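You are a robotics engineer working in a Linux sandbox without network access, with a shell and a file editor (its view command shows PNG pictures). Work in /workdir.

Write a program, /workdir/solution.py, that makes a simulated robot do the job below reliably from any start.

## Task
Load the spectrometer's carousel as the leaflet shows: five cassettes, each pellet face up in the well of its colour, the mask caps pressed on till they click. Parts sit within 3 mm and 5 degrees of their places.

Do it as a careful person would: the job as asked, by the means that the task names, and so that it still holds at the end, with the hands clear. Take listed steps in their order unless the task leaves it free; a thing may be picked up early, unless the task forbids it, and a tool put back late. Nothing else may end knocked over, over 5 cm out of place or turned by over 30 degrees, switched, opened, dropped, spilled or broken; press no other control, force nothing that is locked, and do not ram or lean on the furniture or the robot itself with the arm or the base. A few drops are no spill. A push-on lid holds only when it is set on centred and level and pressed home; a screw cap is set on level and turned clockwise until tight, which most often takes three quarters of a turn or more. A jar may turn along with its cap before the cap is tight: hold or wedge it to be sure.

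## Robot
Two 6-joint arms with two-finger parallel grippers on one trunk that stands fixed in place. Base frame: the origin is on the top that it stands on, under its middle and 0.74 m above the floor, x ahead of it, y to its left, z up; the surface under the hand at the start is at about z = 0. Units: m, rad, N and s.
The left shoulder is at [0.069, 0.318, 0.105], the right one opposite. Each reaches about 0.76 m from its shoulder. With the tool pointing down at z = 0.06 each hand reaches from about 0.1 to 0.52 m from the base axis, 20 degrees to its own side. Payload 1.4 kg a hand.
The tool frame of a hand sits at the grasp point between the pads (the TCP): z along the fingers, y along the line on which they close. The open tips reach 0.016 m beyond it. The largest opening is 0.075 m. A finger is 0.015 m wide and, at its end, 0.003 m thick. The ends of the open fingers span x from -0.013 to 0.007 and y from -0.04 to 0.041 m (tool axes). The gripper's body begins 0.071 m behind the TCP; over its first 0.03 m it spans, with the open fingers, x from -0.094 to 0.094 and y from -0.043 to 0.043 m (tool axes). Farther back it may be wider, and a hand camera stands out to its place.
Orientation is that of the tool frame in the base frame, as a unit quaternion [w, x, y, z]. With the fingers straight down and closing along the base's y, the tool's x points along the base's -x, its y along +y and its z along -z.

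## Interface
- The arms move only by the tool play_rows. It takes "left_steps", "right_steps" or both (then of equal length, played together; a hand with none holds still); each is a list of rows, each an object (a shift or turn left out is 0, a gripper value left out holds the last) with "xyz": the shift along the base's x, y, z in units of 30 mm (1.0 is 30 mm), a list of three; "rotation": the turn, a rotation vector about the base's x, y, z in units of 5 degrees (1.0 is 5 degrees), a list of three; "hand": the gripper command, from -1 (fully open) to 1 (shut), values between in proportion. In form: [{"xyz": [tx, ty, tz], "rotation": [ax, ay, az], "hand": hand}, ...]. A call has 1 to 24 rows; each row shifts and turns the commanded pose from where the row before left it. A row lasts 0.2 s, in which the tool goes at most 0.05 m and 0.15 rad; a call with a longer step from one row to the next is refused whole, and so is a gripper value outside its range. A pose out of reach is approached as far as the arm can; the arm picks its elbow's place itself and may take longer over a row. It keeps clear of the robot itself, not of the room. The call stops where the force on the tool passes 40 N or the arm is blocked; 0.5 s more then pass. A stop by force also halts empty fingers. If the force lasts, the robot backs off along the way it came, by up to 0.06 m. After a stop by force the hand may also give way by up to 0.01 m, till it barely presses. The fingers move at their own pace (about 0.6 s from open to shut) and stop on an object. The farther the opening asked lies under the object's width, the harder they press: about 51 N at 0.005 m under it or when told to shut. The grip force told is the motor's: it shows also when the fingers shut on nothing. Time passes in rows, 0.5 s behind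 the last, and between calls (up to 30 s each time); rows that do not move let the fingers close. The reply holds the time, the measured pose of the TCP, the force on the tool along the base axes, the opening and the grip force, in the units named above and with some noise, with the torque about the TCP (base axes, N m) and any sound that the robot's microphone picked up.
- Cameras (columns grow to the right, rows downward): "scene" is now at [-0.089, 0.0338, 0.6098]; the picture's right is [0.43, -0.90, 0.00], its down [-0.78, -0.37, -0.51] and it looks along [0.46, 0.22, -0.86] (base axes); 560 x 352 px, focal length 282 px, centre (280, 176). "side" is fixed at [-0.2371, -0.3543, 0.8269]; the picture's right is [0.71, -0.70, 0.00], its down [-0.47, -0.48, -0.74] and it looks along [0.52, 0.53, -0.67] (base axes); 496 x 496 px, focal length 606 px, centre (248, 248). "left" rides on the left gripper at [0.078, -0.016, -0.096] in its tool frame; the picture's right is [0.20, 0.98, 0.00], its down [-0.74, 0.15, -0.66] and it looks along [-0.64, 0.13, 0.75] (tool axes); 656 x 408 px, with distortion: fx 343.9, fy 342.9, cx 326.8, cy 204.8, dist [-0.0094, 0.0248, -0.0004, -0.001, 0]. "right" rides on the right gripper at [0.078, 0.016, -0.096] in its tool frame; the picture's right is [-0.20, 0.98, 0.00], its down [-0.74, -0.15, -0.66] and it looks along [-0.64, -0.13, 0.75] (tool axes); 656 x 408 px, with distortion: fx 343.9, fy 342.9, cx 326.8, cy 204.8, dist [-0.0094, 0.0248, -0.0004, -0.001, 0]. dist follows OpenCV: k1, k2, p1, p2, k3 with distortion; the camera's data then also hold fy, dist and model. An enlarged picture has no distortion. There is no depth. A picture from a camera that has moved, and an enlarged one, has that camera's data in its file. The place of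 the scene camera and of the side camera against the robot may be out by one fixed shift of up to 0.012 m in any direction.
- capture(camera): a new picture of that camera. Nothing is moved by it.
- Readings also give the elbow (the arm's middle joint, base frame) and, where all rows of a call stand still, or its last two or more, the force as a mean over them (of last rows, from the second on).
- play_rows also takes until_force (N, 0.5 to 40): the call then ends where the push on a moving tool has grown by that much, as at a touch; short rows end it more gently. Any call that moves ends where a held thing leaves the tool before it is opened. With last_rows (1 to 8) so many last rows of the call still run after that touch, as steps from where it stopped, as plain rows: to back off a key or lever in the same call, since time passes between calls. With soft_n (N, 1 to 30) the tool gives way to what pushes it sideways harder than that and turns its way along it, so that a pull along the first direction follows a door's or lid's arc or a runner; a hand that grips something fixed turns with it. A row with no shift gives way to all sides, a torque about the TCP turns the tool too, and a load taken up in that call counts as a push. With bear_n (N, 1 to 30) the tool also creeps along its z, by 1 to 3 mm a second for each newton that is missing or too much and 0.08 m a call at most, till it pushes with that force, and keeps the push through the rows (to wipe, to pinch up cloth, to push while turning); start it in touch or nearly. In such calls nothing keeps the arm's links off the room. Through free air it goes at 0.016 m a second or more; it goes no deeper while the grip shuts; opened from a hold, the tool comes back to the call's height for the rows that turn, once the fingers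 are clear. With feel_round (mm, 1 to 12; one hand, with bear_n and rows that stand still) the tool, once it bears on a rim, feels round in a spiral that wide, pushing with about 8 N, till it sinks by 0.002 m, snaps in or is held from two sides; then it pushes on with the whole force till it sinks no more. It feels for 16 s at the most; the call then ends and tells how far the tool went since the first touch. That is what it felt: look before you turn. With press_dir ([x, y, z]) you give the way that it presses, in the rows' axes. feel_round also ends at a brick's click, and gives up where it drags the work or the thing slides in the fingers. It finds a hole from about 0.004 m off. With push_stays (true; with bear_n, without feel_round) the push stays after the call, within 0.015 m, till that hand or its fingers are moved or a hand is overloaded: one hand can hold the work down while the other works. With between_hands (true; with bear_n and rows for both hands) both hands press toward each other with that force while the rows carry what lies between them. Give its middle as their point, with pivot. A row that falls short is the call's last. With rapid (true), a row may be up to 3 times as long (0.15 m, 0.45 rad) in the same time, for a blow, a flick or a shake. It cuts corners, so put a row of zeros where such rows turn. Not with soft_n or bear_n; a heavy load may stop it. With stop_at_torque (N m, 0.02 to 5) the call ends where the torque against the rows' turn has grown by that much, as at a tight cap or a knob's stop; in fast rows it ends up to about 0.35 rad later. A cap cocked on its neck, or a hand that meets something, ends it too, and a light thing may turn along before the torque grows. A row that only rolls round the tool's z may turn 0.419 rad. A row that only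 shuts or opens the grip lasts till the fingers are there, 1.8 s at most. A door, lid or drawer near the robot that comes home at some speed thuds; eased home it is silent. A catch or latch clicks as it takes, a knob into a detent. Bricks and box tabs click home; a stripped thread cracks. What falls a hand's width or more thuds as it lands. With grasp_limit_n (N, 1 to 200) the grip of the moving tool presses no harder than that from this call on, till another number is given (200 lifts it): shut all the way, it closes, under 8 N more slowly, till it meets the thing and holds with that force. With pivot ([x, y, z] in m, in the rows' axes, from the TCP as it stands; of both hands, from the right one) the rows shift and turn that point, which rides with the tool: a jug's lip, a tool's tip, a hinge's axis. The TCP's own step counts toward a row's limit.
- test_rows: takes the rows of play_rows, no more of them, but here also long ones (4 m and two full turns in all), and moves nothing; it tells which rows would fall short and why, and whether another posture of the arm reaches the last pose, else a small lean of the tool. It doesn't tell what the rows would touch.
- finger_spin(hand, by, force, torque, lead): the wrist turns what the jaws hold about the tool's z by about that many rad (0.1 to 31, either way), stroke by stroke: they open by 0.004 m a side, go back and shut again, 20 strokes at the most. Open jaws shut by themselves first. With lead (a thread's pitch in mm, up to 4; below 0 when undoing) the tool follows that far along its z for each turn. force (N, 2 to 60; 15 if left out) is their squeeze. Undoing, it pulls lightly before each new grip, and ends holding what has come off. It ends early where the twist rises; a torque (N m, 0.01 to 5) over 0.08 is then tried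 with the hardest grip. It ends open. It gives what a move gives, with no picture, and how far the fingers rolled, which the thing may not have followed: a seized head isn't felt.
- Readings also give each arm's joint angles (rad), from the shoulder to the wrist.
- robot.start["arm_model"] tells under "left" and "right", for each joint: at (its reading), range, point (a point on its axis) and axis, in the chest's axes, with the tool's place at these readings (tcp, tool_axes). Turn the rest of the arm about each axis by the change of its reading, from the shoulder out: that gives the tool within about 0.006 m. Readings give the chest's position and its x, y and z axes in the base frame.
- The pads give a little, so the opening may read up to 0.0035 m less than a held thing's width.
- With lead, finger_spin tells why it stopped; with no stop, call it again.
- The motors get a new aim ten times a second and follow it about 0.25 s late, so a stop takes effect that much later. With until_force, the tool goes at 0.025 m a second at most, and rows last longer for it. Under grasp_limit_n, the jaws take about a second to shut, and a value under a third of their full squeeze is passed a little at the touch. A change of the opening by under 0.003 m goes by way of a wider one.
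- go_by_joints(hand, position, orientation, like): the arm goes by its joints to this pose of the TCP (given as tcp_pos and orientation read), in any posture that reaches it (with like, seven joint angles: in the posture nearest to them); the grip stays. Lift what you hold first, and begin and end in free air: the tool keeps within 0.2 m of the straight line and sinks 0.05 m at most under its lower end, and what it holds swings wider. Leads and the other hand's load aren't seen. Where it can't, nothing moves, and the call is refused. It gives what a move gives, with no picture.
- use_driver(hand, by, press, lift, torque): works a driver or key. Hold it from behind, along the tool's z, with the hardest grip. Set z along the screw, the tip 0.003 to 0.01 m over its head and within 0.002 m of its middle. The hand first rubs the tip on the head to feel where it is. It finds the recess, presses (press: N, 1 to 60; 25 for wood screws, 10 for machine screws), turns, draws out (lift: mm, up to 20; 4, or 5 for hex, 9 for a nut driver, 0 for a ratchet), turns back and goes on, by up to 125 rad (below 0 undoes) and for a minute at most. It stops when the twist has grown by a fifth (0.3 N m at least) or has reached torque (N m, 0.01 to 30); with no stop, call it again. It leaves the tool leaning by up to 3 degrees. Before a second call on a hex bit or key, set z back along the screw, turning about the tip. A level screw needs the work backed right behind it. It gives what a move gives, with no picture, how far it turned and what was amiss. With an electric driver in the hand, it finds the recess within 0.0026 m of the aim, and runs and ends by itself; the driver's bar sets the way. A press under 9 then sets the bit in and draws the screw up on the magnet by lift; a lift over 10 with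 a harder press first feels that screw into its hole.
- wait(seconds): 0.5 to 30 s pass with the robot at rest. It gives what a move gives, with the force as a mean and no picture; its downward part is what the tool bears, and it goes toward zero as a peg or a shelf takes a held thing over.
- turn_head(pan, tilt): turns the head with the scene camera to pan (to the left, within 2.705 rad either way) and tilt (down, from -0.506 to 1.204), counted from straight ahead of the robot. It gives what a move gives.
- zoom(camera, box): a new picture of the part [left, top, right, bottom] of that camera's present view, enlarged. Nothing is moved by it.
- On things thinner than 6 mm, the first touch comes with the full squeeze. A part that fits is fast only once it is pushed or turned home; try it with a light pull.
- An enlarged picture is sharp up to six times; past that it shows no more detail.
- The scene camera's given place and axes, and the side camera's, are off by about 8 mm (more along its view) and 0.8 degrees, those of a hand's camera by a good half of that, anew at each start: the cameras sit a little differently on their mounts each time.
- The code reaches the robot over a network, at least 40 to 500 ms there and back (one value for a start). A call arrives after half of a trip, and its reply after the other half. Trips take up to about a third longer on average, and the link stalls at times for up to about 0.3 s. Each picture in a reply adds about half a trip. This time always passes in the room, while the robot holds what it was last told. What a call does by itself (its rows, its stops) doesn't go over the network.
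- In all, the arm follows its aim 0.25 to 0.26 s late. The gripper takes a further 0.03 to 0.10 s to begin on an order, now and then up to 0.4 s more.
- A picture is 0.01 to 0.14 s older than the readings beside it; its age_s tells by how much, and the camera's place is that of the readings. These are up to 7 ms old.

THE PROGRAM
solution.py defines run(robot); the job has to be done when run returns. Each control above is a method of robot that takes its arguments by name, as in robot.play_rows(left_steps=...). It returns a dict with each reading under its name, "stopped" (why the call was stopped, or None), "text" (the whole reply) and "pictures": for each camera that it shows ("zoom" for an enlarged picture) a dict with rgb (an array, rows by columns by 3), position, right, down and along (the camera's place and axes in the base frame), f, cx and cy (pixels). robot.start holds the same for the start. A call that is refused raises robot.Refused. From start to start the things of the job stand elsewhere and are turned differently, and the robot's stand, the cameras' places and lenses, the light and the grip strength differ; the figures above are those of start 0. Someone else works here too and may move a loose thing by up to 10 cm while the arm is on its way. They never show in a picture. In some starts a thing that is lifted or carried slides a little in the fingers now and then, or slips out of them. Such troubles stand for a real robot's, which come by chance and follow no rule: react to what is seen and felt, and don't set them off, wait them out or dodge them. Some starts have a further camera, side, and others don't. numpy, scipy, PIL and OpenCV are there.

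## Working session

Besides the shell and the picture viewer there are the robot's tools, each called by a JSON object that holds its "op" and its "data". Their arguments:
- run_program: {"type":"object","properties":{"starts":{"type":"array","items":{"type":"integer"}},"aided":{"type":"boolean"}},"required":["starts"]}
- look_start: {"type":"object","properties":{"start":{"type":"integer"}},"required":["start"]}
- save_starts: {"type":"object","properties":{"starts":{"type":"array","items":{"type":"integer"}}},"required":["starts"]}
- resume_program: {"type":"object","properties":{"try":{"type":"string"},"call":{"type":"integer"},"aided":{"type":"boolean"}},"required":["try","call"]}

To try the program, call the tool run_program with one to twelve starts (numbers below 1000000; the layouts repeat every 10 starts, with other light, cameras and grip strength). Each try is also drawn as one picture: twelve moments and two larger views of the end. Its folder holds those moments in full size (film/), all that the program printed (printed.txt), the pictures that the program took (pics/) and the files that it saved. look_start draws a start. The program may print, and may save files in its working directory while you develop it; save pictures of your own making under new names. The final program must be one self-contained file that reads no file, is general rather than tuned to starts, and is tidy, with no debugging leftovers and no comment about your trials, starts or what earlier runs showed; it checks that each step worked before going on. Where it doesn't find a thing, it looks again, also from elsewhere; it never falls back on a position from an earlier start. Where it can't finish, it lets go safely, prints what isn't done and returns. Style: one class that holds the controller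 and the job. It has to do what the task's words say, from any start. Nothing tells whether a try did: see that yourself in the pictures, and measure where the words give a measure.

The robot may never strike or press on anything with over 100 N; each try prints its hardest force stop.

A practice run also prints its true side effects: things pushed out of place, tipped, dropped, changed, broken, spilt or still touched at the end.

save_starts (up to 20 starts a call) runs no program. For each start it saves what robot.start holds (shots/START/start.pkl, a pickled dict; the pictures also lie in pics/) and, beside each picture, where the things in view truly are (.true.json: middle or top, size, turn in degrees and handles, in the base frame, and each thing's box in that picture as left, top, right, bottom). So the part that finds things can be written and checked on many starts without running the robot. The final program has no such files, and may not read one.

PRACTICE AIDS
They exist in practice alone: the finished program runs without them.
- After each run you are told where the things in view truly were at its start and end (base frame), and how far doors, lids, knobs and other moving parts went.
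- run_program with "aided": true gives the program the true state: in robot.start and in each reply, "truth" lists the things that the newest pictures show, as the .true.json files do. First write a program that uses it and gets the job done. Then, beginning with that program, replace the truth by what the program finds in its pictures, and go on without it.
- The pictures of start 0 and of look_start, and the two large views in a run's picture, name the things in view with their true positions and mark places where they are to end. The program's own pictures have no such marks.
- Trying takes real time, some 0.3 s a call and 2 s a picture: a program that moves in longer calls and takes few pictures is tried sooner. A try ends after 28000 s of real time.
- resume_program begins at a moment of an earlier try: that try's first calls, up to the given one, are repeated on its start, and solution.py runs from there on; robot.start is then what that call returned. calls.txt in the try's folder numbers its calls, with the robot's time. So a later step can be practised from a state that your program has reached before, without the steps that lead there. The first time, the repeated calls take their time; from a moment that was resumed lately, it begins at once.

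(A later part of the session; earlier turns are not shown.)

```bash
cd /workdir/dev/src; cat a_head.py b_model.py
```

```text
"""Loads the spectrometer's carousel in the leaflet's order: bodies, supports, pellets, mask caps.

Every thing is found by fitting its outline to the edges in a picture. One Kalman filter holds the
places of the things together with the errors of the arms and cameras, so each picture also
calibrates the robot. Lengths are in metres, angles in radians; the table top is z = 0.
"""
from itertools import islice, product
from types import SimpleNamespace as Record

import cv2
import numpy as np
from scipy.optimize import linear_sum_assignment
from scipy.spatial.transform import Rotation

UP = np.array([0.0, 0.0, 1.0])

# The arms. Joints: swing, shoulder, elbow, wrist pitch, wrist yaw, roll.
SIDE = {"left": 1, "right": -1}
FOOT = {arm: np.array([0.06, 0.3 * side, 0.0]) for arm, side in SIDE.items()}
LINKS = ((2, (0.02, 0, 0.105)), (1, (0, 0, 0.264)), (1, (-0.06, 0, 0.245)),
         (1, (0, 0, 0.074)), (0, (0, 0, 0)), (2, (0.044, 0, 0.1663)))
LINK_RADII = np.array([40, 40, 40, 40, 40, 40, 40, 40, 50, 62, 62, 52, 40, 40, 40]) / 1000
LOWER = np.array([-2.53, -1.49, 0.55, -1.49, -1.49, -2.01])
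UPPER = np.array([2.53, 2.01, 3.0, 1.49, 1.49, 2.01])
STIFFNESS = np.array([80.0, 80.0, 80.0, 10.0, 10.0, 10.0])
LAG = np.array([0.007, 0.005, 0.006, 0.018, 0.016, 0.011])
LAG_PER_LOAD = np.array([0.0, 0.0027, 0.0024, 0.0, 0.0, 0.0])
SWING, SHOULDER = np.eye(6)[:2]
FOLDED = np.array([0.0, -0.62, 2.08, 1.42, 0.0, 0.0])
WIDEST = 0.075
PAD = np.array([-0.003, 0.0, 0.016])
FINGERTIP = np.array([0.005, 0.039, 0.016])
LEANS = np.arange(-0.6, 1.05, 0.1)
HEADINGS = np.radians(np.arange(-150, 151, 10))
CRUISE = 0.058
STEADY_ELBOW = 0.72

# The robot's own guard: balls (x, y, z, radius) on one side of the hand, the first two on its finger, are
# kept from rods (end, end, radius) in the pole and the feet.
GUARDED = np.array([(-6, 0, -9, 24), (-9, 7, -61, 32), (-78, 44, -73, 31), (-5, 33, -72, 18),
                    (-44, 0, -110, 40), (-44, 0, -160, 38)]) / 1000
OWN_PARTS = [((0.03, 0, 0), (-0.166, 0, 0.55), 0.016), ((0, 0, 0.02), (0, 0, 0.024), 0.047)]
OWN_PARTS += [(foot + (0, -0.072, 0.044), foot + (0, 0.072, 0.044), 0.03) for foot in FOOT.values()]
OWN_PARTS += [(foot, foot + 0.105 * UP, 0.025) for foot in FOOT.values()]

# What the filter holds for each camera, with the spread expected before any picture.
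SHIFT, TILT, MOUNT_SHIFT, MOUNT_TURN = slice(0, 3), slice(3, 6), slice(6, 9), slice(9, 12)
OFFSET, FLEX, DRIFT = slice(12, 18), slice(18, 24), slice(24, 30)
ARM_SPREAD = np.r_[0.015, 0.015, 0.006, 0.012, 0.012, 0.0, 0.004, 0.004, 0.006, [0.01] * 3,
                   0.02, 0.012, 0.012, 0.05, 0.05, 0.05, 0.0, 0.001, 0.001, 0.015, 0.015, 0.0,
                   0.002, 0.001, 0.001, 0.002, 0.002, 0.002]
SCENE_SPREAD = np.r_[0.002, 0.002, 0.008, 0.002, 0.002, 0.002, 0.006, 0.006, 0.01, [0.012] * 3]
GATE = 4.5
BLOCK = {"left": slice(0, 30), "right": slice(30, 60), "scene": slice(60, 72)}

# The map of bare table.
CELL = 0.01
GROUND = np.dstack(np.meshgrid(np.arange(-0.75, 1.05, CELL), np.arange(-1.25, 1.25, CELL), [0.0],
                               indexing="ij"))


def shape(radius, height, circles, under=None, wall=(), chamfer=0.0, **more):
    """A round thing, with points on its edges as seen from above and, turned over, from below.

    Circles are (radius, height, side): 0 on top, 1 outside, -1 inside; its rim is the first.
    """
    spans = {0: np.arange(0, 360, 10), 1: np.arange(-80, 81, 10), -1: np.arange(120, 241, 10)}
    flank = np.linspace(*wall) if wall else np.zeros(0)
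    r, z, angle, side, flank = np.moveaxis([
        [(r, z, np.radians(angle), side, 0) for r, z, side in edges for angle in spans[side]]
        + [(radius, z, 0, 0, hand) for z in heights for hand in (-1, 1)]
        for edges, heights in ((circles, flank), (under or circles, height - flank))], -1, 0)
    return Record(radius=radius, height=height, edges=np.array([r, z, chamfer * (z == chamfer)]), angle=angle[0],
                  side=side[0], flank=flank[0], rim=np.arange(r.shape[1]) < 36, **more)


# face: radius at which the colour shows; hold: height of the fingertips on the part; drag: the push
# (N) under which it slides without tipping; entries and seat: heights of its foot in the carousel
# where it meets a guide and where it rests.
KINDS = {
    "well": shape(0.033, 0.008, [(0.033, 0.008, 0), (0.0285, 0.008, 0), (0.0265, 0.006, -1), (0.033, 0.0, 1)],
                  face=0.031, seat=0.022),
    "body": shape(0.026, 0.032, [(0.02255, 0.032, 0), (0.02085, 0.032, 0), (0.026, 0.0241, 1), (0.026, 0.002, 1)],
                  [(0.0244, 0.032, 0), (0.0244, 0.032, 0), (0.026, 0.0079, 1), (0.02255, 0.0, 1)],
                  (0.004, 0.022, 5), 0.002, face=0.0217, hold=0.011, drag=0.4, entries=[0.030], seat=0.022),
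    "support": shape(0.01945, 0.039, [(0.01945, 0.039, 0), (0.01745, 0.039, 0), (0.01945, 0.0025, 1)],
                     [(0.01945, 0.0365, 0), (0.017, 0.039, 0), (0.01945, 0.0, 1)],
                     (0.005, 0.036, 9), 0.0025, face=0.008, hold=0.0295, drag=1.0, entries=[0.054], seat=0.026),
    "pellet": shape(0.0157, 0.0107, [(0.0157, 0.0107, 0), (0.0158, 0.0054, 1)], [(0.0158, 0.0107, 0), (0.0157, 0.0, 1)],
                    (0.006, 0.01, 2), face=0.008, hold=0.0035, drag=6.0, entries=[0.065], seat=0.062),
    "cap": shape(0.0273, 0.0306, [(0.0273, 0.0306, 0), (0.0146, 0.0306, 0), (0.0273, 0.0008, 1)],
                 [(0.0273, 0.0306, 0), (0.0248, 0.0306, 0), (0.0273, 0.0, 1)],
                 (0.003, 0.028, 7), face=0.021, hold=0.012, drag=2.0, entries=[0.067, 0.054], seat=0.046),
}
ORDER = ("body", "support", "pellet", "cap")
PITCH_RADIUS, DISC_RADIUS, HEAP_RADIUS = 0.07, 0.108, 0.14
LYING = [np.array([np.cos(angle), np.sin(angle), 0.0]) for angle in np.radians(np.arange(0, 360, 8))]
ROLLING, NUDGE = 0.006, 0.005
PATIENCE = 36

# Redness, yellowness and brightness against the table's.
TONES = {"green": (-0.72, 0.16, -0.17), "black": (-0.03, -0.16, -1.15), "orange": (0.45, 0.56, -0.22),
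         "white": (-0.06, -0.13, 0.33), "red": (0.74, -0.03, -0.9)}


def norm(vectors):
    return np.linalg.norm(vectors, axis=-1)


def unit(vectors):
    return vectors / (norm(vectors)[..., None] + 1e-12)


def wrapped(angle):
    return (angle + np.pi) % (2 * np.pi) - np.pi


def from_rod(points, start, end):
    """The distances of points from a straight piece between two ends."""
    along = np.subtract(end, start)
    share = ((points - start) * along).sum(-1) / (along * along).sum(-1)
    return norm(points - start - share.clip(0, 1)[..., None] * along)


def depth_in(cells):
    """How far each cell of the map lies within a set of them; outside, it is negative."""
    inside, outside = (cv2.distanceTransform(np.uint8(mask), cv2.DIST_L2, 5) for mask in (cells != 0, cells == 0))
    return CELL * (inside - outside)


def any_plan(plans):
    return next(filter(None, plans), None)


def cheapest(plans):
    return min(filter(None, plans), key=lambda plan: plan.cost, default=None)


def spin(vector):
    return Rotation.from_rotvec(vector).as_matrix()


def turn(axis, angle):
    """Rotation matrices about the x, y or z axis (0, 1, 2)."""
    matrix = np.zeros(np.shape(angle) + (3, 3))
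    i, j = (axis + 1) % 3, (axis + 2) % 3
    matrix[..., axis, axis] = 1
    matrix[..., i, i] = matrix[..., j, j] = np.cos(angle)
    matrix[..., j, i], matrix[..., i, j] = np.sin(angle), -np.sin(angle)
    return matrix


def attitude(heading, lean, roll=0.0):
    """Tool axes with the fingers leaning from straight down toward a heading."""
    return turn(2, heading) @ turn(1, np.pi - lean) @ turn(2, roll)


def folded(joints, share=1.0):
    """A posture drawn in toward the folded one, at the same swing."""
    return joints + share * (FOLDED - joints) * (1 - SWING)


def half_height(form, upward):
    """Half the height that a thing takes up when its axis has this upward part."""
    return form.height / 2 * abs(upward) + form.radius * np.sqrt(max(0.0, 1 - upward ** 2))


def resting(axis):
    """The nearest of the ways in which a thing's axis can point when it rests on the table."""
    return np.sign(axis[2]) * UP if abs(axis[2]) > 0.5 else unit(axis * (1, 1, 0))


def held_as(part, foot, axis, aside=False):
    """A part's place in a tool's frame, with the lean of the tool at which the part is upright."""
    axis = unit(axis * (1, 0, 1))
    return Record(part=part, foot=foot, axis=axis, lean=np.arctan2(-axis[0], -axis[2]), aside=aside)


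def forward(joints):
    """The ends of the links, the TCP last, and the tool's axes, seen from the arm's foot."""
    axes, place, places = np.eye(3), np.zeros(3), []
    for j, (axis, link) in enumerate(LINKS):
        axes = axes @ turn(axis, joints[..., j])
        place = place + axes @ link
        places.append(place)
    return np.stack(places, -2), axes


def inverse(place, axes):
    """The elbow-up joints for a tool pose seen from the arm's foot; NaN where there are none."""
    wrist = place - axes @ LINKS[5][1]
    swing = np.arctan2(wrist[..., 1], wrist[..., 0])
    local = turn(2, -swing) @ axes
    pitch = (np.arctan2(local[..., 0, 2], local[..., 2, 2]) + 1) % (2 * np.pi) - 1
    out = norm(wrist[..., :2]) - 0.02 - 0.074 * np.sin(pitch)
    high = wrist[..., 2] - 0.105 - 0.074 * np.cos(pitch)
    upper, fore = 0.264, np.hypot(0.06, 0.245)
    cosine = (out ** 2 + high ** 2 - upper ** 2 - fore ** 2) / (2 * upper * fore)
    bend = np.arccos(np.where(abs(cosine) <= 1, cosine, np.nan))
    shoulder = np.arctan2(out, high) - np.arctan2(fore * np.sin(bend), upper + fore * cosine)
    elbow = bend + np.arctan2(0.06, 0.245)
    return np.stack([swing, shoulder, elbow, pitch - shoulder - elbow,
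                     -np.arcsin(np.clip(local[..., 1, 2], -1, 1)),
                     np.arctan2(local[..., 1, 0], local[..., 1, 1])], -1)


def weight(joints):
    """Roughly the torque of the arm's own weight on each joint (N m)."""
    pitch, yaw = joints[..., 1:4].sum(-1), joints[..., 4]
    wrist = np.sin(pitch) * (0.4 + 0.65 * np.cos(yaw))
    elbow = wrist + 4.0 * np.sin(joints[..., 1] + joints[..., 2] - 0.24)
    shoulder = elbow + 7.5 * np.sin(joints[..., 1])
    return np.stack([0 * yaw, shoulder, elbow, wrist, 0.65 * np.cos(pitch) * np.sin(yaw), 0 * yaw], -1)


def finger_points(opening):
    """Points on the inner and outer faces of both fingers, in the tool's frame."""
    points = []
    for back in (0.0, 0.008, 0.018, 0.03, 0.044, 0.06, 0.076):
        width = 0.015 + 0.95 * back + 0.6 * max(0.0, back - 0.044)
        for x in np.linspace(0.005, 0.005 - width, 2 + int(width / 0.02)):
            points += [(x, opening / 2 + y, 0.016 - back) for y in (0.0, 0.003 + 0.33 * back)]
    return np.array(points), np.array(points) * (1, -1, 1)


class CarouselLoader:
    """The controller and the job."""

    def __init__(self, robot):
        self.robot, self.reading = robot, robot.start
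        self.state = np.zeros(72)
        self.spread = np.diag(np.r_[ARM_SPREAD, ARM_SPREAD, SCENE_SPREAD] ** 2)
        self.things, self.shunned, self.calibrated, self.snapped = [], [], [], False
        self.surveys, self.searches, self.search_until = 0, 0, 10
        self.tumbled, self.least_elbow, self.guard_margin = set(), STEADY_ELBOW, 0.0
        self.mount, self.command, self.table_tones = {}, {}, {camera: [] for camera in BLOCK}
        self.bare = (abs(GROUND[..., :2] - (0.18, 0)) < (0.1, 0.17)).all(-1)
        self.votes, self.table, self.inland, self.off_table = np.zeros((4,) + self.bare.shape)
        self.doubt = np.ones(self.bare.shape)
        self.held, self.last_view = dict.fromkeys(SIDE), dict.fromkeys(SIDE)
        self.extra_lag = {arm: np.zeros((3, 6)) for arm in SIDE}
        for arm in SIDE:
            places, axes = forward(self.joints(arm))
            picture = robot.start["pictures"][arm]
            self.mount[arm] = (axes.T @ (picture["position"] - FOOT[arm] - places[-1]), axes.T @ self.axes_of(picture))

    # ---------------------------------------------------------------- the robot's true pose

    def joints(self, arm):
        read, sign = self.reading[arm + "_joint angles"], -SIDE[arm]
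        return np.array([sign * read[0], read[1], read[3], read[4], sign * (read[5] - np.pi / 2), sign * read[6]])

    def chain(self, arm, joints, errors=None):
        """Where the ends of the links and the tool's axes truly are at these readings."""
        errors = self.state[BLOCK[arm]] if errors is None else errors
        places, axes = forward(joints + errors[OFFSET] + errors[DRIFT] + errors[FLEX] * weight(joints))
        tilt = spin(errors[TILT])
        return FOOT[arm] + errors[SHIFT] + places @ tilt.T, tilt @ axes

    def base(self, arm):
        return FOOT[arm] + self.state[BLOCK[arm]][SHIFT]

    def polar(self, arm, points):
        """The bearing and the distance of points from an arm's base."""
        away = points - self.base(arm)
        return np.arctan2(away[..., 1], away[..., 0]), norm(away[..., :2])

    def pose(self, arm, joints=None, errors=None):
        places, axes = self.chain(arm, self.joints(arm) if joints is None else joints, errors)
        return places[..., -1, :], axes

    def solve(self, arm, place, axes):
        """The readings at which the tool truly has this pose; NaN where it is out of reach."""
        errors = self.state[BLOCK[arm]]
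        tilt = spin(errors[TILT])
        unloaded = inverse((place - FOOT[arm] - errors[SHIFT]) @ tilt, tilt.T @ axes) - errors[OFFSET] - errors[DRIFT]
        joints = unloaded - errors[FLEX] * weight(unloaded - errors[FLEX] * weight(unloaded))
        return np.where(((joints >= LOWER) & (joints <= UPPER)).all(-1, keepdims=True), joints, np.nan)

    def jacobian(self, arm, joints, point):
        """How a point that rides with the tool moves with each joint."""
        places, axes = self.pose(arm, joints + 1e-5 * np.eye(7, 6))
        points = places + axes @ point
        return (points[:6] - points[6]).T / 1e-5

    @staticmethod
    def hand_points(opening):
        """Balls (x, y, z, radius) that fill the hand, in the tool's frame."""
        fingers = np.pad(np.vstack(finger_points(opening)), ((0, 0), (0, 1)))
        palm = [(x, y, -0.073, 0.018) for x in (-0.085, -0.044, -0.003) for y in (-0.028, 0, 0.028)]
        motor = [(-0.044, 0, z, 0.034) for z in (-0.11, -0.14, -0.17)]
        stalk = [(x, 0, -0.12, 0.014) for x in (0.0, 0.03, 0.06)]
        return np.vstack([fingers, palm, motor, stalk])

    def body(self, arm, joints, opening=WIDEST, laden=True):
        """Balls that fill the hand, what it holds and, last, the links: their centres and radii."""
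        places, axes = self.chain(arm, joints)
        balls = np.vstack([self.hand_points(opening), (0.091, -0.019 * SIDE[arm], -0.111, 0.019)])
        if self.held[arm] and laden:
            hold, form = self.held[arm], KINDS[self.held[arm].part.kind]
            rim = self.circle(hold.foot, form.radius, hold.axis)[::3]
            balls = np.vstack([balls, np.pad([*rim, *(rim + form.height * hold.axis)], ((0, 0), (0, 1)))])
        centres = places[..., -1:, :] + balls[:, :3] @ np.swapaxes(axes, -1, -2)
        shares = np.linspace(1, 0.2, 5)[:, None]
        links = [places[..., j:j + 1, :] * (1 - shares) + places[..., j + 1:j + 2, :] * shares for j in (2, 1, 0)]
        return np.concatenate([centres, *links], -2), np.r_[balls[:, 3], LINK_RADII]

    def camera_pose(self, view, errors):
        if view.camera in SIDE:
            place, axes = self.pose(view.camera, view.joints, errors)
            eye, axes = place + axes @ self.mount[view.camera][0], axes @ self.mount[view.camera][1]
        else:
            eye, axes = view.given[0] + errors[SHIFT], spin(errors[TILT]) @ view.given[1]
        return eye + axes @ errors[MOUNT_SHIFT], axes @ spin(errors[MOUNT_TURN])

    def place_view(self, view):
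        view.eye, view.axes = self.camera_pose(view, self.state[BLOCK[view.camera]])
```

```bash
cd /workdir/dev/src; cat c_vision.py
```

```text
    # ---------------------------------------------------------------- pictures

    def view_of(self, camera, picture):
        """A picture without distortion, with what is needed to work out where it was taken."""
        focal = np.array([picture["f"], picture.get("fy") or picture["f"]])
        centre = np.array([picture["cx"], picture["cy"]]) - 0.5
        rgb = np.ascontiguousarray(picture["rgb"][..., :3], np.uint8)
        if np.any(picture.get("dist")):
            lens = np.array([[focal[0], 0, centre[0]], [0, focal[1], centre[1]], [0, 0, 1]])
            maps = cv2.initUndistortRectifyMap(lens, np.array(picture["dist"], float), None, lens,
                                               rgb.shape[1::-1], cv2.CV_32FC1)
            rgb = cv2.remap(rgb, *maps, cv2.INTER_CUBIC, borderMode=cv2.BORDER_REPLICATE)
        view = Record(camera=camera, rgb=rgb, focal=focal, centre=centre, levels={}, focus=None,
                      size=np.array(rgb.shape[1::-1]), covered=np.zeros(rgb.shape[:2], np.uint8),
                      given=(np.array(picture["position"]), self.axes_of(picture)))
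        if camera in SIDE:
            view.joints = self.joints(camera)
        self.place_view(view)
        if camera in SIDE:
            self.cover_fingers(view, self.reading[camera + "_opening"])
        view.screens = self.screens(view)
        self.find_table(view)
        return view

    def preview(self, arm, joints):
        """The view that a hand's camera would have at a posture, without a picture."""
        picture = self.robot.start["pictures"][arm]
        view = Record(camera=arm, joints=joints, focal=np.full(2, picture["f"]), size=np.array(picture["rgb"].shape[1::-1]),
                      centre=np.array([picture["cx"], picture["cy"]]), covered=np.zeros(picture["rgb"].shape[:2], np.uint8))
        self.place_view(view)
        return view

    @staticmethod
    def axes_of(picture):
        return Rotation.from_matrix(np.array([picture[k] for k in ("right", "down", "along")]).T).as_matrix()

    def cover_fingers(self, view, opening):
        """Marks the pixels that the hand itself takes up."""
        place, axes = self.pose(view.camera, view.joints)
        palm = np.array([(x, y, z) for x in (-0.08, 0.008) for y in (-0.05, 0.05) for z in (-0.07, -0.075)])
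        for points in (*finger_points(opening), palm):
            pixels = self.project(view, place + points @ axes.T)[0]
            cv2.fillConvexPoly(view.covered, cv2.convexHull(np.int32(pixels)), 1)
        slack = np.sqrt(self.spread[BLOCK[view.camera], BLOCK[view.camera]][MOUNT_SHIFT, MOUNT_SHIFT].trace())
        view.covered = cv2.dilate(view.covered, np.ones((2 * int(2 + 1500 * slack) + 1,) * 2, np.uint8))

    def find_table(self, view):
        """Works out each pixel's tone against the table's: redness, yellowness and brightness."""
        tone = np.log(cv2.GaussianBlur(view.rgb, (0, 0), 1) + np.float32(8)) @ np.float32([[1, 0, 0], [-1, 1, 1], [0, -1, 0]])
        points, earlier = GROUND[self.bare][::5], self.table_tones[view.camera]
        samples = self.sample(view, tone, points[~self.shadowed(view, points, view.screens)])
        if len(samples) > 40 or not earlier:
            earlier.append(np.median(samples if len(samples) else tone.reshape(-1, 3), 0))
        usual = sorted(earlier, key=lambda tone: tone[1])[len(earlier) // 2]
        samples = samples[(abs(samples - usual) < (0.05, 0.06, 0.6)).all(-1)]
        view.tone = tone - (np.median(samples, 0) if len(samples) > 40 else usual)
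        view.table = (abs(view.tone - (0, 0.01, -0.15)) < (0.04, 0.06, 0.5)).all(-1) & (view.covered == 0)
        view.table &= view.rgb[..., 2] < 250

    def sample(self, view, image, points):
        """An image's values at those points that the picture shows."""
        pixels, depth = self.project(view, points)
        at = np.int32(pixels[(depth > 0.03) & self.open_at(view, pixels)] + 0.5)
        return image[at[:, 1], at[:, 0]]

    @staticmethod
    def project(view, points):
        """Pixels and depths of points."""
        local = (points - view.eye) @ view.axes
        depth = local[..., 2]
        return view.centre + view.focal * local[..., :2] / np.maximum(depth, 0.01)[..., None], depth

    @staticmethod
    def open_at(view, pixels, margin=2):
        """Whether pixels lie in the picture and off the hand."""
        inside = ((pixels > margin) & (pixels < view.size - 1 - margin)).all(-1)
        at = np.int32(np.clip(pixels, 0, view.size - 1))
        return inside & (view.covered[at[..., 1], at[..., 0]] == 0)

    @staticmethod
    def level(view, step):
        """The picture shrunk by a factor, with its edges as complex numbers of the doubled angle."""
        if step not in view.levels:
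            lab = cv2.cvtColor(view.rgb.astype(np.float32) / 255, cv2.COLOR_RGB2Lab)
            lab = np.ascontiguousarray(cv2.GaussianBlur(lab, (0, 0), 0.7 * step)[::step, ::step])
            across, down = (cv2.Scharr(lab, -1, *order) / 32 for order in ((1, 0), (0, 1)))
            doubled = ((across + 1j * down) ** 2).sum(2)
            power = abs(doubled)
            faint = max(0.5, 2.5 * np.sqrt(np.median(power)))
            thin = cv2.Canny(np.int16(across * 100), np.int16(down * 100), 50 * faint, 50 * faint,
                             L2gradient=True) > 0
            field = thin * doubled / (power + faint ** 2)
            real, imag = (3 * cv2.GaussianBlur(np.float32(part), (0, 0), 1.1) for part in (field.real, field.imag))
            field = (real + 1j * imag) / np.maximum(1, np.hypot(real, imag))
            view.levels[step] = Record(lab=lab, field=field, faint=faint)
        return view.levels[step]

    def outline(self, view, kind, foot, axis):
        """Points on a thing's edges, their pixels, their normals there, and which face the camera."""
        form = KINDS[kind]
        below = ((view.eye - foot) * axis).sum(-1, keepdims=True) < form.height / 2
        r, z, chamfer = form.edges[:, np.int32(below[..., 0])]
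        foot, axis = (foot + below * form.height * axis)[..., None, :], np.where(below, -axis, axis)[..., None, :]
        above = ((view.eye - foot) * axis).sum(-1)
        toward = view.eye - foot - above[..., None] * axis
        reach, ahead = norm(toward), unit(toward)
        aside = np.cross(axis, ahead)
        angle = form.angle + form.flank * np.arccos(np.minimum(1, form.radius / (reach + 1e-9)))
        cos, sin = np.cos(angle)[..., None], np.sin(angle)[..., None]
        before = reach * cos[..., 0] - r
        cut = chamfer * (before > above - z)
        points = foot + (r - cut)[..., None] * (cos * ahead + sin * aside) + (z - cut)[..., None] * axis
        tangents = np.where(form.flank[:, None] != 0, axis, cos * aside - sin * ahead)
        pixels, depth = self.project(view, points)
        along = self.project(view, points + 1e-4 * tangents)[0] - pixels
        normals = np.exp(1j * np.arctan2(along[..., 0], -along[..., 1]))
        facing = np.where(form.side != 0, form.side * before > 0, (above - z > 0.12 * reach) | form.rim & (before > 0))
        facing = np.where(form.flank != 0, reach > 1.3 * form.radius, facing)
        return points, pixels, normals, facing & (depth > 0.03) & self.open_at(view, pixels)

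    @staticmethod
    def shadowed(view, points, screens):
        """Which points are hidden from the camera by upright cylinders (x, y, radius, foot, top)."""
        if not len(screens):
            return np.zeros(len(points), bool)
        x, y, radius, foot, top = np.asarray(screens).T[:, :, None]
        ray = view.eye - points
        rise = np.maximum(ray[:, 2], 1e-6)
        first = np.maximum(0, (foot - points[:, 2]) / rise)
        last = np.minimum(1, (top - points[:, 2]) / rise)
        dx, dy = points[:, 0] - x, points[:, 1] - y
        nearest = np.clip(-(dx * ray[:, 0] + dy * ray[:, 1]) / (norm(ray[:, :2]) ** 2 + 1e-12), first, last)
        return ((first < last) & (np.hypot(dx + nearest * ray[:, 0], dy + nearest * ray[:, 1]) < radius)).any(0)

    def agreement(self, view, kind, feet, axes, step, use=True):
        """How well the picture's edges follow the outline at each of many poses, from -1 to 1."""
        field = self.level(view, step).field
        _, pixels, normals, shown = self.outline(view, kind, feet, axes)
        shown = shown & use
        at = np.int32(np.clip(pixels / step + 0.5, 0, np.array(field.shape[::-1]) - 1))
        match = (field[at[..., 1], at[..., 0]] * normals.conj() ** 2).real
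        return (match * shown).sum(-1) / np.maximum(shown.sum(-1), 0.6 * np.mean(use) * shown.shape[-1])

    def step_for(self, view, kind, foot):
        """The shrinking factor at which a thing's radius takes some 10 to 20 pixels."""
        size = view.focal[0] * KINDS[kind].radius / np.maximum(self.project(view, foot)[1], 0.03)
        return 2 ** np.int32(np.clip(np.log2(size / 10), 0, 3))

    def fit(self, view, kind, foot, axis=UP, screens=(), lean=0.03):
        """Moves a thing's outline onto the picture's edges, from coarse to fine.

        Returns its pose, the share of the visible outline that lies on an edge, how many points more
        do so than not, the share that is visible and the covariance of the middle of its top.
        """
        form = KINDS[kind]
        top = foot + form.height * axis
        ray, far, lean = unit(top - view.eye), norm(top - view.eye), lean if abs(axis[2]) > 0.5 else 0.25
        prior = np.diag([0, 0, 0] + [lean ** -2] * 3) + np.pad(np.eye(3) / (0.03 * far) ** 2, (0, 3))
        offsets, change = np.arange(-3.5, 3.6, 0.5), np.zeros(6)
        steps = [step for step in (8, 4, 2, 1) if step <= self.step_for(view, kind, foot)]
        for step in sorted(2 * steps + [1], reverse=True):
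            level = self.level(view, step)
            now_top, now_axis = top + change[:3], spin(change[3:]) @ axis
            points, pixels, normals, shown = self.outline(view, kind, now_top - form.height * now_axis, now_axis)
            shown &= ~self.shadowed(view, points, screens)
            if shown.sum() < 12:
                return None
            points, pixels, normals = points[shown], pixels[shown], normals[shown]
            line = (pixels[:, 0] + 1j * pixels[:, 1])[:, None] / step + normals[:, None] * offsets
            profile, left, right = (
                cv2.remap(level.lab, np.float32(at.real), np.float32(at.imag), cv2.INTER_LINEAR,
                          borderMode=cv2.BORDER_REPLICATE)
                for at in (line, line + 1j * normals[:, None], line - 1j * normals[:, None]))
            slope = norm(profile[:, 2:] - profile[:, :-2])
            skew = norm(left - right)[:, 1:-1] / 2
            peak = (slope[:, 1:-1] >= slope[:, 2:]) & (slope[:, 1:-1] > slope[:, :-2])
            peak &= (slope > np.maximum(0.7 * level.faint, 2 * skew))[:, 1:-1]
            best = (peak * slope[:, 1:-1] ** 0.5 * np.exp(-offsets[2:-2] ** 2 / 3)).argmax(1)
            before, at, after = (slope[np.arange(len(best)), best + k] for k in range(3))
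            miss = offsets[2:-2][best] + 0.25 * (before - after) / np.minimum(before - 2 * at + after, -1e-6)
            miss = np.where(peak.any(1), miss, 9.0)
            normal = np.stack([normals.real, normals.imag], 1)
            depth = (points - view.eye) @ view.axes[:, 2]
            pull = np.c_[normal * view.focal, -(normal * (pixels - view.centre)).sum(1)] @ view.axes.T
            pull = pull / depth[:, None] / step
            rows, move = np.c_[pull, np.cross(points - now_top, pull)], np.zeros(6)
            for scale in (1.5, 0.8, 0.5):
                trust = peak.any(1) * at / (at + level.faint) / (1 + ((miss - rows @ move) / scale) ** 2)
                information = rows.T @ (trust[:, None] * rows) + prior
                move = np.linalg.solve(information, rows.T @ (trust * miss) - prior @ change)
            change += move
        top, axis = top + change[:3], spin(change[3:]) @ axis
        slack = 0.5 + 0.00025 * view.focal[0] / far
        pixel = far / view.focal[0]
        spread = (np.linalg.inv(information)[:3, :3] + np.eye(3) * (0.00015 ** 2 + (0.5 * pixel) ** 2)
                  + np.outer(ray, ray) * (far * (0.003 + 0.25 * pixel / form.radius)) ** 2)
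        hits = abs(miss - rows @ move) < slack
        return Record(kind=kind, top=top, axis=axis, foot=top - form.height * axis, spread=spread,
                      quality=hits.mean(), evidence=hits.sum() - (~hits).sum(), shown=shown.mean())

    def refit(self, view, fit, screens=(), fallen=True):
        """Fits a thing again as it would rest. One that may have fallen is also tried end for end, and rolled."""
        axis, middle, half = resting(fit.axis), (fit.foot + fit.top) / 2, KINDS[fit.kind].height / 2
        rolls, ways = np.unique(np.outer((-0.004, 0, 0.004), np.cross(axis, UP)), axis=0), (axis, -axis)[:1 + fallen]
        if fallen and fit.kind == "pellet":
            ways = [ways[int(self.face_votes(view, middle, axis, screens) < 0)]]
        fits = (self.fit(view, fit.kind, middle + roll - half * way, way, screens) for roll in rolls for way in ways)
        return max(filter(None, fits), key=lambda fit: fit.evidence + 2 * fit.axis[2], default=None)

    def search(self, view, kind, axes, anchor, normal=UP, within=None, screens=(), most=10):
        """Fits for the likeliest places of a thing that rests with its axis in one of some ways.

        It is sought on a plane through an anchor: all over the picture, or else within some pixels of that point.
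        """
        form, found, tall = KINDS[kind], [], 2 * half_height(KINDS[kind], axes[0][2]) * UP
        use, steps = True, (1, 2, 4, 8)
        if within:
            steps = (max(1, self.step_for(view, kind, anchor) // (1 if axes[0][2] else 2)),)
            use = ~self.shadowed(view, self.outline(view, kind, self.foot_over(kind, anchor, axes[0]), axes[0])[0], screens)
        for step in steps:
            pixels = np.dstack(np.meshgrid(*(np.arange(0, size, 1.5 * step) for size in view.size)))
            rays = np.dstack([(pixels - view.centre) / view.focal, np.ones(pixels.shape[:2])]) @ view.axes.T
            depth = (view.eye - anchor - tall) @ normal / np.maximum(-rays @ normal, 1e-6)
            ground = view.eye + rays * depth[..., None] - tall
            tried = (depth > 0.04) & (depth < view.focal[0] * form.radius / 6)
            if within:
                tried &= norm(pixels - self.project(view, anchor + tall)[0]) < within + 2 * step
                tried &= norm(ground - anchor) < 0.1
            else:
                tried &= (self.step_for(view, kind, ground) == step) & self.in_reach(ground)
                tried &= (unit(rays)[..., 2] < -0.3) & (view.focus is None or norm(ground - view.focus) < 0.15)
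                tried &= self.stands_out(view, kind, step)[np.int32(pixels[..., 1]), np.int32(pixels[..., 0])]
            scores = np.zeros((len(axes), *depth.shape), np.float32)
            for score, axis in zip(scores, axes if tried.any() else ()):
                batches = np.array_split(self.foot_over(kind, ground[tried], axis), 1 + tried.sum() // 500)
                score[tried] = np.concatenate([self.agreement(view, kind, batch, axis, step, use) for batch in batches])
            score = scores.max(0)
            peaks = (score > 0.22) & (score == cv2.dilate(score, np.ones((5, 5), np.uint8)))
            found += zip(score[peaks], ground[peaks], np.array(axes)[scores.argmax(0)[peaks]])
        found.sort(key=lambda entry: -entry[0])
        fits = (self.fit(view, kind, self.foot_over(kind, at, axis), axis, screens) for _, at, axis in found[:most])
        return [fit for fit in fits if fit]

    @staticmethod
    def in_reach(points):
        return np.minimum(*(norm(points[..., :2] - foot[:2]) for foot in FOOT.values())) < 0.86

    def stands_out(self, view, kind, step):
        """Pixels that could be the middle of such a thing: not table, but with table or edges near."""
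        def share(mask, size):
            return cv2.blur(np.float32(mask), (size * step + 1,) * 2)

        likely = (share(view.table, 12) < 0.6) & (view.covered == 0)
        if kind == "well":
            return likely & (share(self.tinted(view.tone, "body"), 10) > 0.6) & (share(view.table, 200) > 0.03)
        if kind != "pellet":
            likely &= share(self.tinted(view.tone, kind), 24) > 0.25
        return likely & (share(view.table, 64) > 0.12)

    @staticmethod
    def tinted(tones, kind):
        red, yellow = tones[..., 0], tones[..., 1]
        if kind == "support":
            return (yellow < -0.45) & (red < -0.25)
        if kind == "cap":
            return (yellow > 0.1) & (red > -0.15) & (red < 0.35) & (red < yellow)
        return (abs(red + 0.08) < 0.17) & (abs(yellow + 0.19) < 0.2)

    @staticmethod
    def circle(centre, radius, axis=UP):
        first = unit(np.cross(axis, (0.6, 0.8, 0.01)))
        angles = np.radians(np.arange(0, 360, 10))[:, None]
        return centre + radius * (np.cos(angles) * first + np.sin(angles) * np.cross(axis, first))

    def spare_colours(self, place):
        """The colours of which no pellet is known to be anywhere but at a place."""
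        taken = [thing.colour for thing in self.loose("pellet") + [part for part in self.things if part.well]
                 if norm(self.foot(thing) - place) > 0.025]
        return [colour for colour in TONES if colour not in taken]

    def face_votes(self, view, middle, axis, screens):
        """How many more points of a picture speak for a pellet's face lying along an axis than against it."""
        nearer = np.sign((view.eye - middle) @ axis)
        points = self.circle(middle + 0.003 * nearer * axis, 0.011, axis)
        tones = self.sample(view, view.tone, points[~self.shadowed(view, points, screens)])
        wanted = np.reshape([TONES[colour] for colour in self.spare_colours(middle)], (-1, 1, 3))
        metal = (abs(tones - (-0.07, -0.2, -0.28)) < (0.12, 0.08, 0.43)).all(-1)
        return nearer * (2 * ((norm((tones - wanted) / (0.4, 0.33, 0.75)) < 1).any(0) & ~metal) - 1).sum()

    def colour_of(self, view, fit, screens=(), expected=None):
        """The colour of a fitted thing, or None where it doesn't look like its kind.

        A thing that is expected is judged more leniently. A pellet that hides its face is taken for a missing one.
        """
        form = KINDS[fit.kind]
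        radii = (form.face, 0.0125)[:1 + (fit.kind == "pellet")]
        points = np.vstack([self.circle(fit.top, radius, fit.axis) for radius in radii])
        if fit.axis[2] < 0.5:
            points = self.circle((fit.top + fit.foot) / 2, form.height / 3, unit(view.eye - fit.top))
        face = self.sample(view, view.tone, points[~self.shadowed(view, points, screens)])
        if len(face) < 6:
            return None
        if fit.kind not in ("well", "pellet"):
            return "plain" if self.tinted(face, fit.kind).mean() > 0.4 else None
        if fit.axis[2] < 0.5:
            return expected or next(iter(self.spare_colours(fit.foot)), None)
        strict = expected is None
        scale = (0.33, 0.27, 0.5) if strict else (0.45, 0.38, 0.9)
        misses = {name: norm((face - tone) / scale) for name, tone in TONES.items()}
        name = min(TONES, key=lambda name: np.median(misses[name]))
        if name == "white" and np.percentile(face[:, 2], 70) < (0.0 if strict else -0.3):
            return None
        if strict and fit.kind == "pellet" and np.median(abs(face[:, 2] - np.median(face[:, 2]))) > 0.09:
            return None
        return name if np.mean(misses[name] < 1) > (0.7 if fit.kind == "pellet" else 0.35) else None

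    def table_around(self, view, fit):
        """The share of table among what shows round a thing's foot."""
        x, y, radius, low, top = self.cylinder(fit, (fit.foot, fit.axis))
        ring = self.circle(np.array([x, y, low]), radius + 0.007)
        ring = ring[~self.shadowed(view, ring, [(x, y, radius + 0.002, low, top)])]
        return (self.sample(view, view.table, ring).sum() + 0.5) / (len(ring) + 1)
```

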